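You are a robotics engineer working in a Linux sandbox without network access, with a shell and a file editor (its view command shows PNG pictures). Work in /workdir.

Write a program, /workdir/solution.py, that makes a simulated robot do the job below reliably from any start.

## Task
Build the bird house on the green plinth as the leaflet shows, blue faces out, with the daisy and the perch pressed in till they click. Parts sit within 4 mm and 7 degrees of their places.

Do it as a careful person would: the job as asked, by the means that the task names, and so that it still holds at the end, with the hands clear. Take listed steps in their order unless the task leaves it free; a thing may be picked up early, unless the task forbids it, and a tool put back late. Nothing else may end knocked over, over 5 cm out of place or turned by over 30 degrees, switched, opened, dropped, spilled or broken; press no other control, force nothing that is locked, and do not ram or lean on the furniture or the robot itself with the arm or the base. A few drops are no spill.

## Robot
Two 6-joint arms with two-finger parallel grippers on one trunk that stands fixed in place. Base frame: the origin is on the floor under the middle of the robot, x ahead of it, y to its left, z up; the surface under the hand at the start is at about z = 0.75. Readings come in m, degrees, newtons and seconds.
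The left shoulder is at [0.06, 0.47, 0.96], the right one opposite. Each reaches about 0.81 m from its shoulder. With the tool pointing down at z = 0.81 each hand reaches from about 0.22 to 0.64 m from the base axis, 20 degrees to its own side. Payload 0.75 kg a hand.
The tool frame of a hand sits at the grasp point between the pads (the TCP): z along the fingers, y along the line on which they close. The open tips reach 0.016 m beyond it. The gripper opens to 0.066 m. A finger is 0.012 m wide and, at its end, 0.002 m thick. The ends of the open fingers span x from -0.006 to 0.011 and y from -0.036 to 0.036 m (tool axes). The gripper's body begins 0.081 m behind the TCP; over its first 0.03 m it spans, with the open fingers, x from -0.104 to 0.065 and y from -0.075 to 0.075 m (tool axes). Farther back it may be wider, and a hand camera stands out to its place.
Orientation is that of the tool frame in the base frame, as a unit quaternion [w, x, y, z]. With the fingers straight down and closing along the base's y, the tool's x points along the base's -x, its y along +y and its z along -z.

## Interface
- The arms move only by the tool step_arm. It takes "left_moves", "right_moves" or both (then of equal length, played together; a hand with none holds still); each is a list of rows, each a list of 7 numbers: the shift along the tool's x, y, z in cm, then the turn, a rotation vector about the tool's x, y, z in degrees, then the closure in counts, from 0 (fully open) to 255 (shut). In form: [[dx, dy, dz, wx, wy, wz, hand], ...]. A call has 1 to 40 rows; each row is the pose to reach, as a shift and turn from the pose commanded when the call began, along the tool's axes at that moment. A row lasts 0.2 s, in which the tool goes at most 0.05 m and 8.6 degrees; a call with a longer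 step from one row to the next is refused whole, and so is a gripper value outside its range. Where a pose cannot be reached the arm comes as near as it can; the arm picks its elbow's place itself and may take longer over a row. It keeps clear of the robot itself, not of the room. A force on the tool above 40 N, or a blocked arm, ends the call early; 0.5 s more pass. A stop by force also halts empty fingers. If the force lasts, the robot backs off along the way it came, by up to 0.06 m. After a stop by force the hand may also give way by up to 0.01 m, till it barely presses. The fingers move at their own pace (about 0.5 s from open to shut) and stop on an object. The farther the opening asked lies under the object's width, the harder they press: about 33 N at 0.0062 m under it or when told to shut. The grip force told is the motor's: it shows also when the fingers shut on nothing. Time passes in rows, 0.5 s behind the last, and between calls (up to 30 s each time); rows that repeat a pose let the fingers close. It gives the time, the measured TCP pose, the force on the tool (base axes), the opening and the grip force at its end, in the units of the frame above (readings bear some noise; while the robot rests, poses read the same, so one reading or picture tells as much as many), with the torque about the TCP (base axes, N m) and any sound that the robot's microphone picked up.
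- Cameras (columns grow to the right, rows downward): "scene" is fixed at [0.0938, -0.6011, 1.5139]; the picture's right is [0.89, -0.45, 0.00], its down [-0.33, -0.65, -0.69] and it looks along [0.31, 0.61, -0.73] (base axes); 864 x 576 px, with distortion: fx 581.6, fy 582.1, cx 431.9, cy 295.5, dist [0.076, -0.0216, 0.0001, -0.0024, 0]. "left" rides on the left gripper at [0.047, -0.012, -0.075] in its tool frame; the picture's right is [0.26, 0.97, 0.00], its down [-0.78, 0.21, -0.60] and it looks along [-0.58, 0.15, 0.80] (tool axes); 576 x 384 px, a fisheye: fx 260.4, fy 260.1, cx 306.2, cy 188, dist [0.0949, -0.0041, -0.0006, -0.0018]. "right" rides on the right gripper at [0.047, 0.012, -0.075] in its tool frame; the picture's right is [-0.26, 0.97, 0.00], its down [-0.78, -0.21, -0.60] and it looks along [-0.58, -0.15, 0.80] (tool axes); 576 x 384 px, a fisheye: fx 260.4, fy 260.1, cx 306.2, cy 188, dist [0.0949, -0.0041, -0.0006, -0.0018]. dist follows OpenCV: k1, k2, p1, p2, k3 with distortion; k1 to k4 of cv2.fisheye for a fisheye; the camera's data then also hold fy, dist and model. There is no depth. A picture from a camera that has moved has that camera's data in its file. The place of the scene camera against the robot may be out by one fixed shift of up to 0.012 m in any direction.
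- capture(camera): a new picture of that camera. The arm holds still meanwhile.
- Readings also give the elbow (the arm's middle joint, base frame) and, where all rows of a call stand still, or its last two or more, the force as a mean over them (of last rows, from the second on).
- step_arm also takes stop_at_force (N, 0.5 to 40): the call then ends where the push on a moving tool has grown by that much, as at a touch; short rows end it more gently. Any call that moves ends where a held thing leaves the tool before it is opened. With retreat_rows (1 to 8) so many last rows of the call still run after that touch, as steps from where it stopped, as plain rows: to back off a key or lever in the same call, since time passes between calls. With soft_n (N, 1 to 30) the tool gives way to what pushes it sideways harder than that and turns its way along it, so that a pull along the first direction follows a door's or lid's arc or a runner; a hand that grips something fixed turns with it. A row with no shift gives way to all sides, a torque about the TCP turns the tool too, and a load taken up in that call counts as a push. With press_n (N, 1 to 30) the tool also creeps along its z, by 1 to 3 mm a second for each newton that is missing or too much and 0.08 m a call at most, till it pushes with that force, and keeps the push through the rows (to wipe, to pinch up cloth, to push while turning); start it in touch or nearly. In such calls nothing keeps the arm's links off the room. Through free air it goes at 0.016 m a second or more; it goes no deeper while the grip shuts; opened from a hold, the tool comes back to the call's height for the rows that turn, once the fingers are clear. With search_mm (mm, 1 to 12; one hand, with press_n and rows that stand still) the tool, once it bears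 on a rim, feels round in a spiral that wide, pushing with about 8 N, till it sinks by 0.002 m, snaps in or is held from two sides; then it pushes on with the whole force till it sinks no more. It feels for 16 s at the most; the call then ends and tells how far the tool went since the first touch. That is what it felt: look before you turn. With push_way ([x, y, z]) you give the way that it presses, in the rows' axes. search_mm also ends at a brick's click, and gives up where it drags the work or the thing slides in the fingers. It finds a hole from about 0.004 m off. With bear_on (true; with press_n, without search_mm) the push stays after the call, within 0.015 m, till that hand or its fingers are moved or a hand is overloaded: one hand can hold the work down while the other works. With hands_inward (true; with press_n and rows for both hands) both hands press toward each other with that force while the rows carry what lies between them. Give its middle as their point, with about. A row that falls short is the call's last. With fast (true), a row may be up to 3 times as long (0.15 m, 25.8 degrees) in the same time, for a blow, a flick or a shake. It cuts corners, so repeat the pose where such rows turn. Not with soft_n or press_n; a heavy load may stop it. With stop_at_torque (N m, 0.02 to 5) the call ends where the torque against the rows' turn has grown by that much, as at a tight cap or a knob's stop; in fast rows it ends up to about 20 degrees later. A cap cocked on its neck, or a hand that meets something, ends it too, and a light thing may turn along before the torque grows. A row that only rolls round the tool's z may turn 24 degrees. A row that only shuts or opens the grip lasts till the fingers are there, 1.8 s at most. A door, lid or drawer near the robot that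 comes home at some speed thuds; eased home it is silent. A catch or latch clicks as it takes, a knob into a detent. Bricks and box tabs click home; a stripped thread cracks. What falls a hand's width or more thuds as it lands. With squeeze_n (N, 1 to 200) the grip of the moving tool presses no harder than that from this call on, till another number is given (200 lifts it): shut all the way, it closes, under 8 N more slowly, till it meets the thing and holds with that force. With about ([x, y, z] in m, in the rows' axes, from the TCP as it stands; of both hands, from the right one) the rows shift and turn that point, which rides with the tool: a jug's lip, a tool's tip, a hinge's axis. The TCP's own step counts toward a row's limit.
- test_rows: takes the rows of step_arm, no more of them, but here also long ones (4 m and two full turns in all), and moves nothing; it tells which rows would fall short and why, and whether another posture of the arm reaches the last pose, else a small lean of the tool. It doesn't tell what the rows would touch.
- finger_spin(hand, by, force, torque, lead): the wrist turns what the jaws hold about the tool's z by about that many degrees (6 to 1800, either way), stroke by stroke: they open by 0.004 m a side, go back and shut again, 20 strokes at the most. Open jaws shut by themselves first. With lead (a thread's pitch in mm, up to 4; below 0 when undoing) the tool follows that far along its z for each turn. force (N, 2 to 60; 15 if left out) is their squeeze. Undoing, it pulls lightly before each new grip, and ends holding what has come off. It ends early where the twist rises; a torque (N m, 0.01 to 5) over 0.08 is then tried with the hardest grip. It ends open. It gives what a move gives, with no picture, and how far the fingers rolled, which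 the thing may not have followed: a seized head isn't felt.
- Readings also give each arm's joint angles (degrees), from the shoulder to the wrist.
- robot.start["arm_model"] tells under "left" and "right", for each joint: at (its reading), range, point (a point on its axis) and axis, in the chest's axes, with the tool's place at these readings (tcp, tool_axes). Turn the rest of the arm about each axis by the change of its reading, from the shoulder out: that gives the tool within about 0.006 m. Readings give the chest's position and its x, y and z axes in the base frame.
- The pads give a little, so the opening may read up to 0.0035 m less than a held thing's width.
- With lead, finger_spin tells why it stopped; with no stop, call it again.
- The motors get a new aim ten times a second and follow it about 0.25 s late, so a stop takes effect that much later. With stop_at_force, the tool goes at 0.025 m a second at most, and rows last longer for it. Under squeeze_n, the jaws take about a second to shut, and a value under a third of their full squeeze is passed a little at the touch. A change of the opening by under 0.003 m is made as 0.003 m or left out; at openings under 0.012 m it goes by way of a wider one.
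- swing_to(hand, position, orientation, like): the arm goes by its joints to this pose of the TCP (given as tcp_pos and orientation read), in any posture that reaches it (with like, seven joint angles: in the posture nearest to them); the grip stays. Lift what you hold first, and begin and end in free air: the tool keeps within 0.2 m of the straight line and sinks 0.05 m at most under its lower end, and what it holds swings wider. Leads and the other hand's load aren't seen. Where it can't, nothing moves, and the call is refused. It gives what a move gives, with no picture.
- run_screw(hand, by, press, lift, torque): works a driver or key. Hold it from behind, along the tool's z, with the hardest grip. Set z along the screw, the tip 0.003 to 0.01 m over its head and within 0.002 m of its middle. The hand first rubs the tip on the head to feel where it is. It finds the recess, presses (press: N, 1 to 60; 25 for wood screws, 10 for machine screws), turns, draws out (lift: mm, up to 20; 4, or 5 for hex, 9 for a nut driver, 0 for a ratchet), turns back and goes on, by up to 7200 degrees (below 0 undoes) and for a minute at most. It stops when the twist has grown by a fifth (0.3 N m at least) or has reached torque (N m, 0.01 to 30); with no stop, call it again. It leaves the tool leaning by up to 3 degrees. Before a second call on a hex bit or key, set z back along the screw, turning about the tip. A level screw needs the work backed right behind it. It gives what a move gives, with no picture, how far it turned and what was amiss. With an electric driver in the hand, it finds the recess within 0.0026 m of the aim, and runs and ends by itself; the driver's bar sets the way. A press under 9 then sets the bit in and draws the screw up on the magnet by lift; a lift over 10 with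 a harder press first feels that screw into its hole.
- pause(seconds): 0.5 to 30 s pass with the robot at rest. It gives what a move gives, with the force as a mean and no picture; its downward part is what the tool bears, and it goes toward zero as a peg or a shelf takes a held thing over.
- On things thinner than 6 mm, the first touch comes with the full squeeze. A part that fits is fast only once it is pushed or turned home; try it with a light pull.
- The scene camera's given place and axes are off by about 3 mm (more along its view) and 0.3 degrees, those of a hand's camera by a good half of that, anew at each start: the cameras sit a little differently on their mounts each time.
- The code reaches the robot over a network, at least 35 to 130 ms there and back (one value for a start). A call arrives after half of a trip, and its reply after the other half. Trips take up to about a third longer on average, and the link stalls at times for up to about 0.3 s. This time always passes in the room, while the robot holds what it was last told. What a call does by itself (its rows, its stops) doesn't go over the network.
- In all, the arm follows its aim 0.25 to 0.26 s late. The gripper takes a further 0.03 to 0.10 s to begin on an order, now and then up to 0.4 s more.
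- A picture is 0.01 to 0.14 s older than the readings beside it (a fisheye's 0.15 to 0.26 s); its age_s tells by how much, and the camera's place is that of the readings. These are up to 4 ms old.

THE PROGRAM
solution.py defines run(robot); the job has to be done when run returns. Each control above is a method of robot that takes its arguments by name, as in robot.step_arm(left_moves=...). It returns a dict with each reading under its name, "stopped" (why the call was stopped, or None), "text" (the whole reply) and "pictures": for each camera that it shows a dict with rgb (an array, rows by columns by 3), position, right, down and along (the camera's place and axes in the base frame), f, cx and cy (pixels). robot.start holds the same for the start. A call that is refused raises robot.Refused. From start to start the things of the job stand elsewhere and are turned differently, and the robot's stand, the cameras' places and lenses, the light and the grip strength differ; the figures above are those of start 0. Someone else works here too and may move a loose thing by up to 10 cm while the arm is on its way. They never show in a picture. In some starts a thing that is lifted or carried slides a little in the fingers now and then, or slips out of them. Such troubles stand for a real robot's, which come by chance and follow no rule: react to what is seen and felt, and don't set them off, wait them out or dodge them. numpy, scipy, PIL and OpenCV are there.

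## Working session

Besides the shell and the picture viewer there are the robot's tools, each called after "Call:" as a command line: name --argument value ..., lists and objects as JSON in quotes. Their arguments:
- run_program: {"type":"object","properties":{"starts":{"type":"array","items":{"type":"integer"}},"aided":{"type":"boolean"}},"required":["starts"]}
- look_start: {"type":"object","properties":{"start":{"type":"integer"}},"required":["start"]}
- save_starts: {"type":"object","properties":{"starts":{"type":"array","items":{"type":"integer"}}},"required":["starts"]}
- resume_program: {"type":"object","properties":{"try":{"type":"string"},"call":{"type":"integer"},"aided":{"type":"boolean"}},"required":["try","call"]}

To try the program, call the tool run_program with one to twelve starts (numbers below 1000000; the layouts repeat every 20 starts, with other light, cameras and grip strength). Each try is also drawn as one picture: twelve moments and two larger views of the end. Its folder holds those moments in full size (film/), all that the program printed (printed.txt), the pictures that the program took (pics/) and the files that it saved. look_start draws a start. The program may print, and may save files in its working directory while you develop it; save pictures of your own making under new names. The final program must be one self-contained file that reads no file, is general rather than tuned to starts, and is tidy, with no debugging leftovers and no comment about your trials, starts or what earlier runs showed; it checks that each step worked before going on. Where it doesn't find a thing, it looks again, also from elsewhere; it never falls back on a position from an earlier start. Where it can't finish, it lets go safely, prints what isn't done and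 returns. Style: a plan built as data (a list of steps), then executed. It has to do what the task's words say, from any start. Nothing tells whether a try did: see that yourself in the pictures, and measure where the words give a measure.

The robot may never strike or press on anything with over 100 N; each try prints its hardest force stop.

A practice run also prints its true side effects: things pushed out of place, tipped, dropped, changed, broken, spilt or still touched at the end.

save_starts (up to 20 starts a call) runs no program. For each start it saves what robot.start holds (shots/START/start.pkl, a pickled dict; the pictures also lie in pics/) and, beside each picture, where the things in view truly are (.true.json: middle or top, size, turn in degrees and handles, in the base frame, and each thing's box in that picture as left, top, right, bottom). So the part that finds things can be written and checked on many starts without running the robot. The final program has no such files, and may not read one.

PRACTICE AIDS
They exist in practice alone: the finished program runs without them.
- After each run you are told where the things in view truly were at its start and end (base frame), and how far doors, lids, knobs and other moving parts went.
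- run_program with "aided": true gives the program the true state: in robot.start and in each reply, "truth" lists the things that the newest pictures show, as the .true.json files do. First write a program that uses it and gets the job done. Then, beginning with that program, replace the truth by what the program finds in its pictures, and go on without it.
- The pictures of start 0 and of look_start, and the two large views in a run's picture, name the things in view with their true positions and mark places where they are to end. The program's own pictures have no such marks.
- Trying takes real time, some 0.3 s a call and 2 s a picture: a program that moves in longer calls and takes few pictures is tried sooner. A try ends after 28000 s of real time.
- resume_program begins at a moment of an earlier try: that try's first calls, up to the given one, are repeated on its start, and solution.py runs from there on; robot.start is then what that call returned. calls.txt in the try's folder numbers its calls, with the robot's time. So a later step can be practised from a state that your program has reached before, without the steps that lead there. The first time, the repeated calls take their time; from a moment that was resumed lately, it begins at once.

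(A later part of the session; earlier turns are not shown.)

```bash
cd /workdir && cat src/00_head.py src/70_scene.py src/72_search.py src/74_survey.py
```

```text
"""Builds the bird house on the green plinth.

Edge models of the parts are fitted to the hand cameras' pictures. One Kalman filter holds where
everything is, along with the arms' errors. Grasps, hand-overs and paths are planned against the
same models. The job itself is the list PLAN at the end of the file. Lengths are in metres, except
in the drawings of the parts, which are in millimetres.
"""
from contextlib import suppress
from copy import copy
from dataclasses import dataclass, replace
from itertools import permutations, product

import cv2
import numpy as np
from scipy.spatial import ConvexHull
from scipy.spatial.transform import Rotation

DEG = np.pi / 180
MM = 1e-3
X, Y, Z = np.eye(3)
SAME = np.eye(4)
TABLE_HEIGHT = 0.75


class Trouble(Exception):
    """A step did not work out."""


class Missing(Trouble):
    """A thing does not show where it was thought to be."""

    def __init__(self, thing):
        super().__init__(f"the {thing.kind} is not where it was")
        self.thing = thing
# --------------------------------------------------------------------------------------- the scene

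PARKED = np.array([0, -32, 128, 0, 70, 0]) * DEG
ROUGH = ("leaflet", "lamp")
SIGHT = unit(np.array([0, -0.33, 1]))
LEVEL = np.array([1, 1, 0.01, 0.01, 0.01, 1])
# How far a touch moves a thing: in the fingers, on the table, and in a seat or rack.
SLIP = spread([1, 0.2, 1], [0.35, 1.5, 0.35])
SLIDE = spread(1.5, 0.7) * LEVEL
PLAY = spread([0.15, 0.15, 0.6], [0.4, 0.4, 0.3])


class Thing(Frame):
    def __init__(self, belief, kind):
        super().__init__(belief)
        self.kind, self.shape = kind, SHAPES[kind]
        self.known, self.origin = False, None

    def put(self, parent, T, deviations, axes=None):
        super().put(parent, T, deviations, axes)
        self.known = True

    def middle(self):
        return carry(self.pose(), self.shape.middle[None])[0]

    def bases(self):
        """The things that this one sits in, from the lowest up."""
        return [*self.parent.bases(), self.parent] if isinstance(self.parent, Thing) else []

    def unsettle(self, times=1.0):
        """Allows for what a touch may have done."""
        if isinstance(self.parent.parent, Linkage):
            self.loosen(times * SLIP, self.parent.pose() @ shift(PAD))
        elif self.bases():
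            self.loosen(times * PLAY)
        else:
            self.loosen(times * (spread(1, 1) if self.kind in RESTS else SLIDE))
        if self.kind == "daisy":
            self.loosen(times * spread(0, [0, 0, 2]))


class Photo:
    """A view that is kept for later, with the posture that it was taken in."""

    def __init__(self, scene, arm, view):
        self.arm, self.view, self.read = arm, view, arm.linkage.read
        self.matches = {}
        eye = inverse(arm.camera.pose())
        self.hands = [(shape, eye @ T, grown) for shape, T, grown in scene.hands_in_sight(arm, arm.hand.pose())]

    def shows(self, thing):
        return bool(self.matches.get(thing) and self.matches[thing].good)

    def sight(self, screens):
        linkage = self.arm.linkage
        eye = inverse(linkage.tool(self.read + linkage.excess(self.read)) @ self.arm.camera.local)
        return self.view, eye, [(shape, eye @ T, grown) for shape, T, grown in screens] + self.hands


def shown(photos, thing):
    """Whether pictures bear out a thing's pose: one does, and the others do not speak against it."""
    matches = [photo.matches[thing] for photo in photos if photo.matches.get(thing)]
    return any(match.good for match in matches) and sum(match.edges * (match.edge_share - 0.42) for match in matches) > 0


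class Scene:
    """The arms and the things on the table, as far as the pictures have shown them."""

    def __init__(self, robot):
        self.robot, self.belief = robot, Belief()
        self.arms = [Arm(self, name) for name in ("left", "right")]
        self.table = Frame(self.belief, None, shift(TABLE_HEIGHT * Z), spread([0, 0, 2], 0))
        self.things = []
        self.unseen = [(UNSEEN, SAME)]
        self.dice = np.random.default_rng(0)
        self.clicks = 0

    def call(self, control, **arguments):
        try:
            reply = getattr(self.robot, control)(**arguments)
        except self.robot.Refused as refusal:
            raise Trouble(f"the robot refused a move: {refusal}") from refusal
        self.clicks += any(sound in str(reply.get("heard")) for sound in ("click", "snap"))
        for arm in self.arms:
            arm.note(reply)

    def add(self, kind):
        self.things.append(Thing(self.belief, kind))
        return self.things[-1]

    def all(self, kind):
        return [thing for thing in self.things if thing.kind == kind]

    def riders(self, base):
        """The things that sit in another, or in one of those."""
        near = [thing for thing in self.things if thing.parent is base]
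        return near + [rider for thing in near for rider in self.riders(thing)]

    def other(self, arm):
        return self.arms[arm is self.arms[0]]

    def holder(self):
        return next((arm for arm in self.arms if arm.load), None)

    def fixtures(self, *left_out):
        """What stands on the table, and the table itself."""
        return [(thing.shape, thing.pose()) for thing in self.things if thing.known and thing not in left_out
                and not any(thing is arm.load for arm in self.arms)] + [(TABLE, self.table.pose())] + self.unseen

    def passage(self, arm, *left_out):
        other = self.other(arm)
        carried = [(other.load.shape, other.load.pose())] if other.load not in (None, *left_out) else []
        return Passage(arm, self.fixtures(*left_out) + other.pieces() + carried, arm.opening,
                       arm.load and (arm.load.shape, arm.load.local))

    def go(self, arm, joints):
        way = self.passage(arm).route(arm.joints(), joints, self.dice)
        if way is None:
            raise Trouble(f"the {arm.name} arm has no clear way")
        arm.follow(way)
        if arm.adrift:
            arm.anchor()
            arm.move(arm.linkage.tool(joints))

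    def park(self, arm):
        if length(arm.joints() - PARKED) > 5 * DEG:
            self.go(arm, PARKED)

    def in_sight(self, *left_out):
        """The known things as screens: (shape, pose, by how much it is grown)."""
        return [(thing.shape, thing.pose(), -0.3 * MM) for thing in self.things if thing.known and thing not in left_out]

    def hands_in_sight(self, arm, hand):
        fingers = [(shape, T, 0.7 * MM) for shape, T in arm.linkage.hand_pieces(hand, arm.opening)[1:]]
        return fingers + [(shape, T, 1.5 * MM) for shape, T in self.other(arm).pieces()]

    def screens(self, arm, thing, hand=None):
        """Everything that may hide a thing from an arm's camera, now or from another pose of the hand."""
        hand = arm.hand.pose() if hand is None else hand
        screens = self.in_sight(thing, arm.load) + self.hands_in_sight(arm, hand)
        if arm.load not in (None, thing):
            screens.append((arm.load.shape, hand @ arm.load.local, -0.3 * MM))
        eye = inverse(hand @ arm.camera.local)
        return [(shape, eye @ T, grown) for shape, T, grown in screens]

    def face(self, arm, point, distance, things=(), before=(), places=None, reserved=(), steep=1.5):
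        """Brings a camera to where it sees things or places about a point well, in a direction unlike those before.

        The arm stays out of reserved room, which is given as (shape, pose) pairs.
        """
        count, dice = 4000, self.dice
        toward = unit(dice.normal(size=(count, 3)) * [1, 1, 0.6] - 1.2 * Z)
        across = unit(np.cross(toward, dice.normal(size=(count, 3))))
        eyes = pose(np.stack([across, np.cross(toward, across), toward], -1),
                    point - toward * distance * dice.uniform(0.9, 1.25, (count, 1)))
        sights = unit(SIGHT + dice.normal(size=(count, 3)) * [0.15, 0.05, 0])
        joints = arm.linkage.solve(eyes @ turn(np.cross(sights, Z)) @ inverse(arm.camera.local))
        cost = strain(joints) + 0.25 * length(joints - arm.joints()) + steep * toward[:, 2]
        cost += sum(3 * np.exp((toward @ direction - 1) / 0.08) for direction in before)
        best = np.argsort(cost)[:min(300, np.isfinite(cost).sum())]
        best = best[self.passage(arm).gaps(joints[best]) > 0.025]
        best = best[Passage(arm, reserved, arm.opening).gaps(joints[best]) > 0.02][:30]
        for i, thing in product(best, things):
            hand = arm.linkage.tool(joints[i])
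            M = inverse(hand @ arm.camera.local) @ thing.pose()
            seen = arm.lens.outline(thing.shape, M, self.screens(arm, thing, hand), gap=8)[0]
            cost[i] -= 1.5 * np.log(3 + np.exp(-length(carry(thing.pose(), seen) - point) / 0.1).sum())
        for i in () if places is None else best:
            hand = arm.linkage.tool(joints[i])
            seen = arm.lens.visible(carry(inverse(hand @ arm.camera.local), places), self.screens(arm, None, hand))
            cost[i] -= 5 * seen.mean()
        for i in best[np.argsort(cost[best])][:3]:
            way = self.passage(arm).route(arm.joints(), joints[i], dice)
            if way is not None:
                arm.follow(way)
                return toward[i]
        if distance < 0.4:
            return self.face(arm, point, 1.3 * distance, things, before, places, reserved, steep)
        raise Trouble(f"the {arm.name} camera finds no place to look from")

    def observe(self, arms, doubtful=()):
        """Takes a picture with each arm and tracks all things of exact shape. The doubtful are sought more widely."""
        self.call("pause", seconds=1)
        photos = [Photo(self, arm, View(self.robot.capture(camera=arm.name)["pictures"][arm.name], arm.cast)) for arm in arms]
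        doubtful = [each for thing in doubtful for each in (*thing.bases(), thing)]
        for thing in dict.fromkeys(doubtful + self.things):
            if thing.known and thing.kind not in ROUGH:
                if thing in doubtful:
                    self.seek(photos, thing)
                for photo in photos:
                    if thing not in photo.matches:
                        self.learn(photo, thing, self.match(photo, thing))
        return photos

    def seek(self, photos, thing):
        """Doubts a thing's place more and more till it shows plainly. Keeps the best fit and the doubt that it took."""
        sure, fits = self.belief.covariance, []
        shaky = [thing] + [base for base in thing.bases() if not shown(photos, base)]
        for penalty, doubt in enumerate((0, 3, 8)):
            self.belief.covariance = sure.copy()
            for each in shaky:
                each.unsettle(doubt)
            matches = [(photo, match) for photo in photos if (match := self.match(photo, thing))]
            fits += [(match.score - penalty, photo, match, self.belief.covariance) for photo, match in matches if match.good]
            if sum(match.edges * (0.65 - match.edge_share) for _, match in matches) < 3:
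                break
        self.belief.covariance = sure
        if fits:
            _, photo, match, self.belief.covariance = max(fits, key=lambda fit: fit[0])
            self.learn(photo, thing, match)

    def match(self, photo, thing):
        """Fits a thing near where it is expected."""
        view, shape = photo.view, thing.shape
        expected, _, covariance = self.belief.relation(photo.arm.camera, thing)
        screens, gap = self.screens(photo.arm, thing), 2 if shape.round else 4
        points = view.outline(shape, expected, screens, 2 * gap)[0]
        if len(points) < 8:
            return None
        covariance = covariance + np.diag(spread(0.02, 0.01) ** 2)

        def guesses(count):
            return expected @ motion(self.dice.multivariate_normal(np.zeros(6), covariance, count))

        blur, starts = np.percentile(length(view.project(carry(guesses(40), points)).std(0)), 80), [expected]
        if blur > 2.5:
            starts += [*shortlist(shape, guesses(int(min(200 * blur, 5000)) + 500), [(view, SAME, screens)], 4, 0.003 + 0.04 * shape.size)]
        reaches = (5, 3.5, 2.5, 2) if blur > 1.2 else (3, 2)
        return max((view.fit(shape, M, expected, covariance, screens, reaches, gap) for M in starts), key=lambda match: match.score)

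    def learn(self, photo, thing, match):
        photo.matches[thing] = match
        if match and match.good:
            self.belief.update(photo.arm.camera, thing, match.pose, match.information, match.gradient)
# -------------------------------------------------------------------------------- looking for things

def lying(height, *turns):
    return [shift(height * MM * Z) @ T for T in turns]


QUARTERS = turn(Z, np.arange(4) * 90 * DEG)
# How each loose part can rest on a level surface, and after how many degrees it looks the same.
RESTS = {
    "roof": ([SAME], 180),
    "daisy": ([SAME, *lying(17, turn(X, np.pi))], 45),
    "perch": (lying(7.7, UPRIGHT), 360),
    "post": ([SAME, *lying(11, *UPRIGHT @ QUARTERS)], 360),
    **{kind: (lying(3, UPRIGHT, UPRIGHT.T), 360) for kind in ("wall", "plain gable", "drilled gable", "fence")},
}
PERCH_BLOCK = shift(np.array([120, -66, 16]) * MM)
TABLE_EDGE = 0.2


def ground(scene, thing, centre, reach, step):
    """A grid of the places within reach of a centre where a thing could lie."""
    xy = centre[:2] + np.array([*product(*(np.arange(-r, r, step) for r in np.broadcast_to(reach, 2)))])
    places = np.c_[xy, np.full(len(xy), scene.table.pose()[2, 3])]
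    heights, tops = np.arange(1, 40, 2) * MM, np.zeros(len(xy))
    for other in scene.things if thing.kind in RESTS else ():
        if other.known and other is not thing:
            gaps = other.shape.distance(carry(inverse(other.pose()), places[:, None] + heights[:, None] * Z))
            tops = np.maximum(tops, ((gaps < 0.005 * (other.kind in ROUGH)) * (heights + MM)).max(1))
    return (places + tops[:, None] * Z)[tops < 0.035]


def resting_poses(scene, thing, centre, reach):
    """The ways in which a thing may rest within reach of a centre, and how far off the best may be."""
    rests, period = RESTS.get(thing.kind, ([SAME], 360))
    step = 0.003 + 0.06 * thing.shape.size
    angle = min(15 * DEG, 1.5 * step / thing.shape.size)
    centred = [shift(-carry(T, thing.shape.middle[None])[0] * [1, 1, 0]) @ T for T in rests]
    turns = (turn(Z, np.arange(0, period * DEG, angle))[:, None] @ np.array(centred)).reshape(-1, 4, 4)
    poses = (shift(ground(scene, thing, centre, reach, step))[:, None] @ turns).reshape(-1, 4, 4)
    deviations = np.r_[step / 2, step / 2, 0.002, 8 * DEG, 8 * DEG, angle / 2]
    return poses, deviations * (1 if thing.kind in RESTS else LEVEL)


def axes_of(shape, T):
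    """The base frame's axes, at the middle of a shape."""
    return shift(carry(T, shape.middle[None])[..., 0, :])


def evidence(shape, T, deviations, sights):
    """Fits a shape near pose T in several pictures: the total score, and the poses of the good fits."""
    into = adjoint(inverse(T) @ axes_of(shape, T))
    covariance = into * np.square(deviations + spread(1.5, 0.4)) @ into.T
    fits = [(view.fit(shape, eye @ T, eye @ T, covariance, screens, (5, 3.5, 2.5, 2)), eye) for view, eye, screens in sights]
    good = sorted((fit for fit in fits if fit[0].good), key=lambda fit: -fit[0].score)
    return sum(match.score for match, _ in fits), [inverse(eye) @ match.pose for match, eye in good]


def search(scene, thing, photos, centre, reach, shape=None):
    """The places where pictures seem to show a thing at rest, as (score, good fits), the best first."""
    shape = shape or thing.shape
    poses, deviations = resting_poses(scene, thing, centre, reach)
    sights = [photo.sight(scene.in_sight(thing)) for photo in photos]

    def scatter(poses):
        axes = axes_of(shape, poses)
        return axes @ motion(scene.dice.normal(size=(len(poses), 6)) * deviations) @ inverse(axes) @ poses

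    count = 24 if shape.size < 0.1 else 8
    guesses = [*shortlist(shape, poses, sights, count, 0.012 + 0.03 * shape.size, scatter)]
    guesses += [board.pose() @ PERCH_BLOCK for board in scene.all("right board") if thing.kind == "perch"]
    places = []
    for score, fits in sorted((evidence(shape, T, deviations, sights) for T in guesses), key=lambda find: -find[0]):
        if fits and all(apart(fits[0], other[0], shape.middle)[0] > shape.size for _, other in places):
            places.append((score, fits))
    return places


def set_down(scene, thing, T, doubt=3):
    """Notes that a thing rests at about pose T. A loose part may lie askew on an edge."""
    if thing.shape.round:
        T = T @ turn(Z, np.arctan2(-T[2, 0], T[2, 1]))
    if thing.kind in RESTS:
        thing.put(scene.table, T, spread(doubt, doubt * 0.05 / thing.shape.size), axes_of(thing.shape, T))
    else:
        flat = shift([*T[:2, 3], scene.table.pose()[2, 3]]) @ turn(Z, heading(T))
        thing.put(scene.table, flat, spread(doubt, doubt / 2) * LEVEL)


def look_round(scene, point, distance, count, things=(), arm=None, places=None, doubtful=()):
    """Pictures from several sides of things or places about a point, by default with the nearer arm."""
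    arm, before, photos = arm or scene.arms[int(point[1] < 0)], [], []
    scene.park(scene.other(arm))
    for _ in range(count):
        before.append(scene.face(arm, point, distance, things, before, places))
        photos += scene.observe([arm], doubtful)
    return photos


def look_further(scene, thing, photos, centre, reach):
    """Pictures of the places that the pictures so far show least."""
    places = ground(scene, thing, centre, reach, 0.02) + 0.008 * Z
    places = places[places[:, 0] > TABLE_EDGE]
    shown = np.zeros(len(places))
    for view, eye, screens in (photo.sight(scene.in_sight(thing)) for photo in photos):
        points = carry(eye, places)
        shown += view.visible(points, screens) * np.minimum(1, (0.27 / length(points)) ** 2)
    near = length(places[:, None] - places) < 0.08
    need = 0.4 ** shown * np.exp(-length(places[:, :2] - centre[:2]) / np.max(reach))
    best = np.argmax(near @ need * scene.dice.uniform(0.7, 1, len(places)))
    wanted = scene.dice.choice(places, 60, p=need * near[best] / (need @ near[best]))
    return look_round(scene, wanted.mean(0), 0.16 + 1.5 * thing.shape.size ** 2 / 0.1, 2, places=wanted)


def locate(scene, thing, centre, reach, photos=(), shape=None):
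    """Finds a thing on the table, if need be with more pictures. A small one is then seen from close by."""
    photos, thing.known, refuted, small = list(photos), False, [], thing.shape.size < 0.1
    for attempt in range(8):
        if attempt or not photos:
            photos += look_further(scene, thing, photos, centre, reach)
        for score, fits in search(scene, thing, photos[-8:], centre, reach, shape)[:2]:
            middle = carry(fits[0], thing.shape.middle[None])[0]
            if small and score > 3 and all(length(middle - place) > 0.02 for place in refuted):
                close = look_round(scene, middle, 0.11 + thing.shape.size, 3, places=carry(fits[0], thing.shape.spots[::8]))
                score, fits = (search(scene, thing, close, middle, 0.015) or [(0, [])])[0]
                refuted.append(middle)
            elif small:
                continue
            if score > 8 and len(fits) > 1:
                return set_down(scene, thing, fits[0])
    raise Trouble(f"the {thing.kind} is nowhere to be seen")
# ------------------------------------------------------------------------------------ the first look

def at(x, y, z, degrees=0):
    return shift(np.array([x, y, z]) * MM) @ turn(Z, degrees * DEG)


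WORKPLACE = np.array([0.4, 0, TABLE_HEIGHT])
PANELS = ("wall", "wall", "drilled gable", "plain gable")
RACKS = {"left board": [("post", at(*xy, 13)) for xy in POST_RACK] + [("wall", at(*xy, 13)) for xy in PANEL_RACK],
         "right board": [("fence", at(*xy, 13)) for xy in FENCE_RACK]}


def calibrate(scene, arm, plinth):
    """Learns the arm's errors and the light's hue from views of the plinth, which is found on the way."""
    before, photos = [], []
    for attempt in range(10):
        point = plinth.middle() if plinth.known else WORKPLACE + scene.dice.normal(size=3) * [0.02, 0.04, 0] * attempt
        before.append(scene.face(arm, point, 0.36, [plinth] * plinth.known, before[-3:]))
        photo, = scene.observe([arm])
        if not plinth.known:
            for score, fits in search(scene, plinth, [photo], point, 0.2)[:1]:
                if score > 7:
                    set_down(scene, plinth, fits[0], doubt=25)
                    scene.learn(photo, plinth, scene.match(photo, plinth))
        if photo.shows(plinth) and photo.matches[plinth].edges > 120:
            cells = photo.view.patches(plinth.shape, photo.matches[plinth].pose, scene.screens(arm, plinth))[0]
            arm.cast = np.median(photo.view.hues[cells], axis=0) - PAINTS[GREEN][:2]
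            photos.append(photo)
        if len(photos) == 3:
            return photos
    raise Trouble(f"the {arm.name} camera does not see the plinth")


def tell_apart(scene, photos, board, parts, places, turns):
    """Settles which of the parts stands at which place of a rack, and which way round."""
    scores = {}
    for (i, place), kind in product(enumerate(places), {part.kind for part in parts}):
        sights = [photo.sight(scene.in_sight(parts[i])) for photo in photos]
        tries = [(evidence(SHAPES[kind], board.pose() @ place @ T, spread(0.5, 1.5), sights)[0], T) for T in turns]
        scores[i, kind] = max(tries, key=lambda scored: scored[0])
    best = max(permutations(parts), key=lambda order: sum(scores[i, part.kind][0] for i, part in enumerate(order)))
    for i, part in enumerate(best):
        part.put(board, board.pose() @ places[i] @ scores[i, part.kind][1], spread(0.5, [2.5, 1, 1]))


def survey(scene):
    """Finds the plinth, then everything around it."""
    plinth, (left, right), photos = scene.add("plinth"), scene.arms, {}
    for arm in scene.arms:
        arm.anchor()
    for arm, side in ((left, 1), (right, -1)):
        scene.park(scene.other(arm))
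        photos[arm] = calibrate(scene, arm, plinth)
        photos[arm] += look_round(scene, plinth.middle() + 0.28 * side * Y, 0.36, 3, arm=arm)
    photos[right] += look_round(scene, plinth.middle() + [0.13, -0.45, 0], 0.4, 2, arm=right)
    centre, boards = plinth.middle(), {}
    locate(scene, scene.add("roof"), centre - 0.25 * Y, 0.2, photos[right])
    for arm, side, (kind, rack) in zip(scene.arms, (1, -1), RACKS.items()):
        board = boards[arm] = scene.add(kind)
        laden = board.shape.joined([(SHAPES[kind], T) for kind, T in rack])
        locate(scene, board, centre + 0.28 * side * Y, 0.13, photos[arm], laden)
        for (kind, T), panel in zip(rack, PANELS * 2):
            scene.add(panel if kind == "wall" else kind).put(board, board.pose() @ T, spread(0.5, [2.5, 1, 1]))
    for kind, offset in (("leaflet", (0.25, -0.23, 0)), ("lamp", (0.2, -0.55, 0))):
        thing = scene.add(kind)
        for _, fits in search(scene, thing, photos[right], centre + offset, 0.15)[:1]:
            set_down(scene, thing, fits[0])
    scene.unseen = []
    for kind, reach in (("daisy", 0.2), ("perch", 0.22)):
        locate(scene, scene.add(kind), boards[right].middle() - 0.06 * Y, reach, photos[right][-6:])
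    board, places = boards[left], [T for _, T in RACKS["left board"]]
    parts = [thing for thing in scene.things if thing.parent is board]
    for which, turns in ((slice(0, 4), QUARTERS), (slice(4, 8), QUARTERS[::2])):
        middle = np.mean([part.middle() for part in parts[which]], axis=0)
        close = look_round(scene, middle, 0.2, 3, parts[which], left)
        tell_apart(scene, close, board, parts[which], places[which], turns)
```

```bash
cd /workdir && cat src/85_recovery.py src/90_plan.py src/82_pressing.py
```

```text
# ------------------------------------------------------------------------------------ after a mishap

def is_there(scene, thing):
    """Whether a thing shows near its place, seen from several sides."""
    thing.unsettle(2)
    photos = look_round(scene, thing.middle(), 0.12 + 1.5 * thing.shape.size, 3, [thing], doubtful=[thing])
    return sum(photo.shows(thing) for photo in photos) >= 2


def hunt(scene, thing, centre, reach):
    """Searches for a thing, with all that sits in it, and keeps the arms above wherever it may be."""
    riders = scene.riders(thing)
    laden = thing.shape.joined([(rider.shape, inverse(thing.pose()) @ rider.pose()) for rider in riders])
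    side = 2 * (reach + thing.shape.size) / MM
    room = Shape(500).block(rectangle(*centre[:2] / MM, side, side), 0, 10 + laden.skin[:, 2].max() / MM).done()
    scene.unseen = [(room, scene.table.pose())]
    for rider in riders:
        rider.known = False
    try:
        locate(scene, thing, centre, reach, shape=laden)
    finally:
        scene.unseen = []
    for rider in riders:
        rider.known = True


def find_again(scene, thing):
    """Finds a thing that has been moved, alone or with what it sits in."""
    if thing.known and is_there(scene, thing):
        return
    for base in thing.bases()[:1]:
        if not is_there(scene, base):
            hunt(scene, base, base.middle(), 0.13)
        if thing.known and is_there(scene, thing):
            return
    if thing.kind not in SNAPPING or not thing.bases():
        hunt(scene, thing, thing.middle(), 0.13)


def find_in_hand(scene, arm):
    """Looks from all sides at a part that has slid in the fingers."""
    part, before = arm.load, []
    for doubt in (2, 5, 10):
        part.unsettle(doubt)
        before.append(scene.face(scene.other(arm), part.middle(), 0.1 + part.shape.size, [part], before, steep=0))
        if all(photo.shows(part) for photo in scene.observe(scene.arms, [part])):
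            return


def recover(scene, trouble):
    """Frees the hands of what they should not hold, and finds what has moved or fallen."""
    for arm in scene.arms:
        if arm.load and arm.empty():
            part, arm.load, arm.grip = arm.load, None, None
            part.put(scene.table, part.pose(), spread(1, 1))
            part.known = False
        elif arm.grip and not arm.load:
            let_go(arm)
    lost = [trouble.thing] if isinstance(trouble, Missing) else []
    for thing in dict.fromkeys(lost + [thing for thing in scene.things if not thing.known and thing.kind not in ROUGH]):
        holders = [arm for arm in scene.arms if arm.load is thing]
        if holders:
            find_in_hand(scene, holders[0])
        else:
            find_again(scene, thing)


def stand_back(scene):
    """Puts down what is still held, where it was taken from if that can be reached, and draws both hands away."""
    for arm in scene.arms:
        if arm.load:
            with suppress(Trouble):
                scene.go(arm, arm.linkage.solve(shift(0.03 * Z) @ arm.load.origin @ inverse(arm.load.local)))
            with suppress(Trouble):
                arm.send(arm.line(shift((TABLE_HEIGHT - arm.load.middle()[2]) * Z) @ arm.hand.pose()), stop_at_force=8)
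        with suppress(Trouble):
            if arm.grip:
                let_go(arm)
    for arm in scene.arms * 2:
        with suppress(Trouble):
            scene.park(arm)
# ------------------------------------------------------------------------------------------ the job

@dataclass(eq=False)
class Chore:
    """A step that prepares the work."""
    name: str
    work: object

    def holds(self, scene):
        return True

    def do(self, scene):
        self.work(scene)


@dataclass(eq=False)
class Mount:
    """A step that brings a part of some kind to its place on a base, by some way of fitting."""
    kind: str
    base: str
    place: np.ndarray
    fitting: object

    @property
    def name(self):
        return f"fit a {self.kind} to the {self.base}"

    def seat(self, scene):
        return Seat(scene.all(self.base)[0], self.place)

    def occupant(self, scene, way, angle):
        """The part that is in the seat, within a distance and an angle."""
        seat = self.seat(scene)
        parts = [part for part in scene.all(self.kind) if part.known and part.parent is seat.base]
        return next((part for part in parts if np.less(seat.error(part), (way, angle)).all()), None)

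    def holds(self, scene):
        return self.occupant(scene, 3.2 * MM, 5.5 * DEG) is not None

    def fetch(self, scene, seat):
        """Gets a part into the hand that will fit it. One that is partly in its seat is taken there."""
        depth, grips = FITS[self.kind].depth * MM, GRIPS[self.kind]
        track, part = rising(seat.pose(), 0, depth / 2, depth + 0.012), self.occupant(scene, depth + 0.01, 12 * DEG)
        if part and not scene.holder():
            costs = np.array([holding_costs(scene.fixtures(part), arm, grips, part.pose()[None]) for arm in scene.arms]) + grips.cost
            side, *index = np.unravel_index(costs.argmin(), costs.shape)
            if costs.min() == np.inf:
                raise Trouble(f"no hand can get at the {self.kind}")
            take(scene, scene.arms[side], part, grips[tuple(index)])
        elif not scene.holder():
            fitted = [step.occupant(scene, 0.02, 12 * DEG) for step in PLAN if isinstance(step, Mount)]
            way = way_from_table(scene, [part for part in scene.all(self.kind) if part not in fitted], track)
            if way.part is None:
                raise Trouble(f"no hand can take the {self.kind}")
            pick_up(scene, way)
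        for _ in range(5):
            way = way_from_hand(scene, scene.holder(), track)
            if way.cost == np.inf:
                break
            if way.next_grip is None:
                return way
            seat.withdraw(way.arm)
            hand_over(scene, way)
        raise Trouble(f"the hands find no grip that suits the {self.kind}")

    def do(self, scene):
        seat, part = self.seat(scene), self.occupant(scene, 0.02, 12 * DEG)
        if part and is_there(scene, part) and (self.holds(scene) or self.kind in SNAPPING):
            return
        way = self.fetch(scene, seat)
        seat.local = seat.local @ way.symmetry
        way.arm.grip.cost += SETBACK
        self.fitting(scene, way.arm, seat)
        leave(scene, way.arm, seat)


PLAN = [
    Chore("find the parts", survey),
    Chore("turn the plinth", turn_plinth),
    *(Mount(kind, "plinth", place, insert) for kind, place in FRAMEWORK),
    Mount("perch", "drilled gable", PERCH_HOLE, press_in),
    Mount("daisy", "drilled gable", DAISY_HOLE, press_in),
    *(Mount("fence", "plinth", at(*slot, 6), insert) for slot in SLOTS),
    Mount("roof", "plinth", at(0, 15, 108.5), insert),
]
TRIES = 6


def execute(scene, done):
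    """Works through the plan. A step is tried anew if it fails, or if its part is later seen out of place."""
    tries, step = dict.fromkeys(PLAN, 0), None
    while left := [step for step in PLAN if step not in done or (tries[step] < TRIES and not step.holds(scene))]:
        step = step if step and scene.holder() else left[0]
        if tries[step] == TRIES:
            return
        tries[step] += 1
        try:
            step.do(scene)
            done.add(step)
        except Trouble as trouble:
            print(f"{step.name}: {trouble}")
            for _ in range(3):
                try:
                    recover(scene, trouble)
                    break
                except Trouble as again:
                    print(f"while recovering: {again}")


def run(robot):
    scene, done = Scene(robot), set()
    try:
        execute(scene, done)
    finally:
        stand_back(scene)
    left = [step.name for step in PLAN if step not in done or not step.holds(scene)]
    print(f"Not done: {'; '.join(left)}." if left else "The bird house is built.")
# ---------------------------------------------------------------------------------------- push fits
# The house is too light to stand against the push. So the free hand takes a gable by its top, bears
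# down on it and pushes back.

PUSHES = range(6, 31, 3)


def counter(push):
    """The force of the steadying hand against a push."""
    return -24 * Z - 0.45 * push


def steadying(scene, entry):
    """A gable, and a grip by which the free hand can hold it.

    The robot keeps the arms' commands apart, and these lie well beyond the hands when they push.
    """
    arm, holder, push = entry.arm, scene.other(entry.arm), -24 * entry.target(0)[:3, 2]
    give = arm.give(arm.joints(), push, entry.target(0)[:3, 3])
    reserved = [piece for share in (0, 0.5, 1) for piece in arm.linkage.pieces(arm.joints() + share * give, arm.opening)[:5]]
    options = []
    for gable in scene.all("drilled gable") + scene.all("plain gable"):
        grips = GRIPS[gable.kind]
        costs = holding_costs(scene.fixtures(gable), holder, grips, gable.pose()[None]) + grips.cost
        for index in zip(*np.nonzero(np.isfinite(costs))):
            grip = grips[index]
            hands = gable.pose() @ rising(grip.pose, 0, -grip.standoff)
            joints = holder.linkage.solve(hands)
            pushing = joints[0] + holder.give(joints[0], counter(push), hands[0, :3, 3])
            if Passage(holder, arm.pieces(), grip.opening).gaps(joints).min() > 0.01:
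                gap = Passage(holder, reserved, grip.width).gaps(np.array([joints[0], pushing])).min()
                options.append((costs[index] + 6 * np.exp(-gap / 0.012), gable, grip))
    if not options:
        raise Trouble(f"the {holder.name} hand finds no place to hold the house")
    return min(options, key=lambda option: option[0])[1:]


def press_home(scene, entry):
    """Pushes harder step by step, and tells whether the part was heard to click."""
    arm, holder, (plinth,), heard = entry.arm, scene.other(entry.arm), scene.all("plinth"), scene.clicks
    way, start = -entry.target(0)[:3, 2], entry.heights().mean()

    def push(force):
        arm.press([entry.part.pose() @ shift(-MM * Z)] * 2, force * way, np.zeros(3))

    gable, grip = steadying(scene, entry)
    pinch(scene, holder, gable, grip)
    stand = holder.hand.pose() @ shift(PAD)
    with suppress(Trouble):
        for force in PUSHES:
            holder.bear(counter(force * way))
            push(force)
            if scene.clicks > heard or start - entry.heights().mean() > 0.022:
                break
        holder.bear(counter(force / 3 * way))
        push(force / 3)
    arm.ease()
    slid = (holder.hand.pose() @ shift(PAD) - stand)[:3, 3] * [1, 1, 0]
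    plinth.put(scene.table, shift(slid) @ plinth.pose(), SLIDE)
    let_go(holder)
    return scene.clicks > heard


def press_in(scene, arm, seat):
    """Centres the held part in its hole in the gable, and presses it in till it clicks."""
    before, pushes = [], 0
    approach(scene, entries(scene, arm, seat)[0])
    watch(scene, entries(scene, arm, seat), before)
    for attempt in range(10):
        if attempt % 3 == 0:
            watch(scene, entries(scene, arm, seat), before)
        ways = entries(scene, arm, seat)
        entry = ways[attempt % len(ways)]
        entry.hover()
        entry.enter()
        measure(scene, arm, seat, arm.load)
        if entry.inside() or (entry.offset() < (1.3 + 0.1 * attempt) * MM and entry.heights().mean() < entry.rim + 1.2 * MM):
            if press_home(scene, entry):
                return
            if (pushes := pushes + 1) == 3:
                break
            watch(scene, ways, before)
    raise Trouble(f"the {arm.load.kind} does not click in")
```

```bash
cd /workdir && grep -n "search\|!!!" runs/041_start8/out.txt | cut -c1-200 | sed -n 8,60p; cat runs/041_start8/printed.txt | tail -30 | cut -c1-300
```

```text
27:[57] search daisy 3s [(22.6, 3, [284.0, -331.0, 768.0])]
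28:[57] search perch 12s [(9.6, 4, [505.0, -359.0, 762.0]), (8.7, 3, [502.0, -322.0, 763.0]), (8.3, 4, [500.0, -282.0, 765.0])]
32:[66] search perch 1s [(3.8, 1, [507.0, -378.0, 760.0])]
36:[75] search perch 1s []
39:[81] search perch 15s [(11.0, 5, [506.0, -361.0, 761.0]), (10.9, 2, [500.0, -271.0, 760.0]), (10.1, 3, [501.0, -299.0, 760.0])]
43:[90] search perch 1s [(4.4, 1, [504.0, -284.0, 759.0])]
46:[96] search perch 12s [(12.1, 3, [502.0, -288.0, 757.0]), (10.8, 5, [502.0, -319.0, 761.0]), (9.7, 4, [504.0, -355.0, 763.0])]
49:[102] search perch 13s [(9.0, 1, [502.0, -222.0, 770.0]), (8.5, 2, [506.0, -284.0, 771.0]), (6.3, 1, [498.0, -255.0, 763.0])]
53:[112] search perch 1s [(3.8, 1, [498.0, -218.0, 768.0])]
56:[119] search perch 12s [(10.6, 1, [500.0, -220.0, 773.0]), (8.0, 2, [504.0, -267.0, 770.0]), (6.5, 1, [488.0, -154.0, 763.0])]
59:[125] search perch 13s [(10.4, 3, [500.0, -212.0, 759.0]), (8.6, 2, [498.0, -159.0, 762.0]), (5.4, 1, [495.0, -126.0, 770.0])]
63:[134] search perch 1s []
66:[140] search perch 13s [(10.1, 5, [501.0, -213.0, 759.0]), (8.7, 3, [496.0, -186.0, 764.0]), (7.9, 1, [490.0, -142.0, 769.0])]
70:[149] search perch 2s [(4.2, 1, [499.0, -186.0, 776.0]), (2.5, 1, [478.0, -193.0, 759.0])]
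73:[155] search perch 13s [(9.2, 4, [500.0, -222.0, 758.0]), (6.6, 2, [485.0, -114.0, 766.0]), (5.8, 1, [497.0, -177.0, 769.0])]
77:[164] search perch 1s [(2.8, 1, [487.0, -131.0, 762.0])]
78:!!! [164] 495s the perch is nowhere to be seen
    try: execute(sc,done)
         ~~~~~~~^^^^^^^^^
  File "/workdir/dev/core.py", line 2348, in execute
    recover(scene, trouble)
    ~~~~~~~^^^^^^^^^^^^^^^^
  File "/workdir/dev/dbg.py", line 171, in recover
    try: rc(scene,e)
         ~~^^^^^^^^^
  File "/workdir/dev/core.py", line 2226, in recover
    find_again(scene, thing)
    ~~~~~~~~~~^^^^^^^^^^^^^^
  File "/workdir/dev/core.py", line 2198, in find_again
    hunt(scene, thing, thing.middle(), 0.13)
    ~~~~^^^^^^^^^^^^^^^^^^^^^^^^^^^^^^^^^^^^
  File "/workdir/dev/dbg.py", line 155, in f
    try: r=o(*a,**k)
           ~^^^^^^^^
  File "/workdir/dev/core.py", line 2181, in hunt
    locate(scene, thing, centre, reach, shape=laden)
    ~~~~~~^^^^^^^^^^^^^^^^^^^^^^^^^^^^^^^^^^^^^^^^^^
  File "/workdir/dev/core.py", line 1422, in locate
    photos += look_further(scene, thing, photos, centre, reach)
              ~~~~~~~~~~~~^^^^^^^^^^^^^^^^^^^^^^^^^^^^^^^^^^^^^
  File "/workdir/dev/core.py", line 1412, in look_further
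    best = np.argmax(near @ need * scene.dice.uniform(0.7, 1, len(places)))
    return _wrapfunc(a, 'argmax', axis=axis, out=out, **kwds)
    return bound(*args, **kwds)
ValueError: attempt to get argmax of an empty sequence
```

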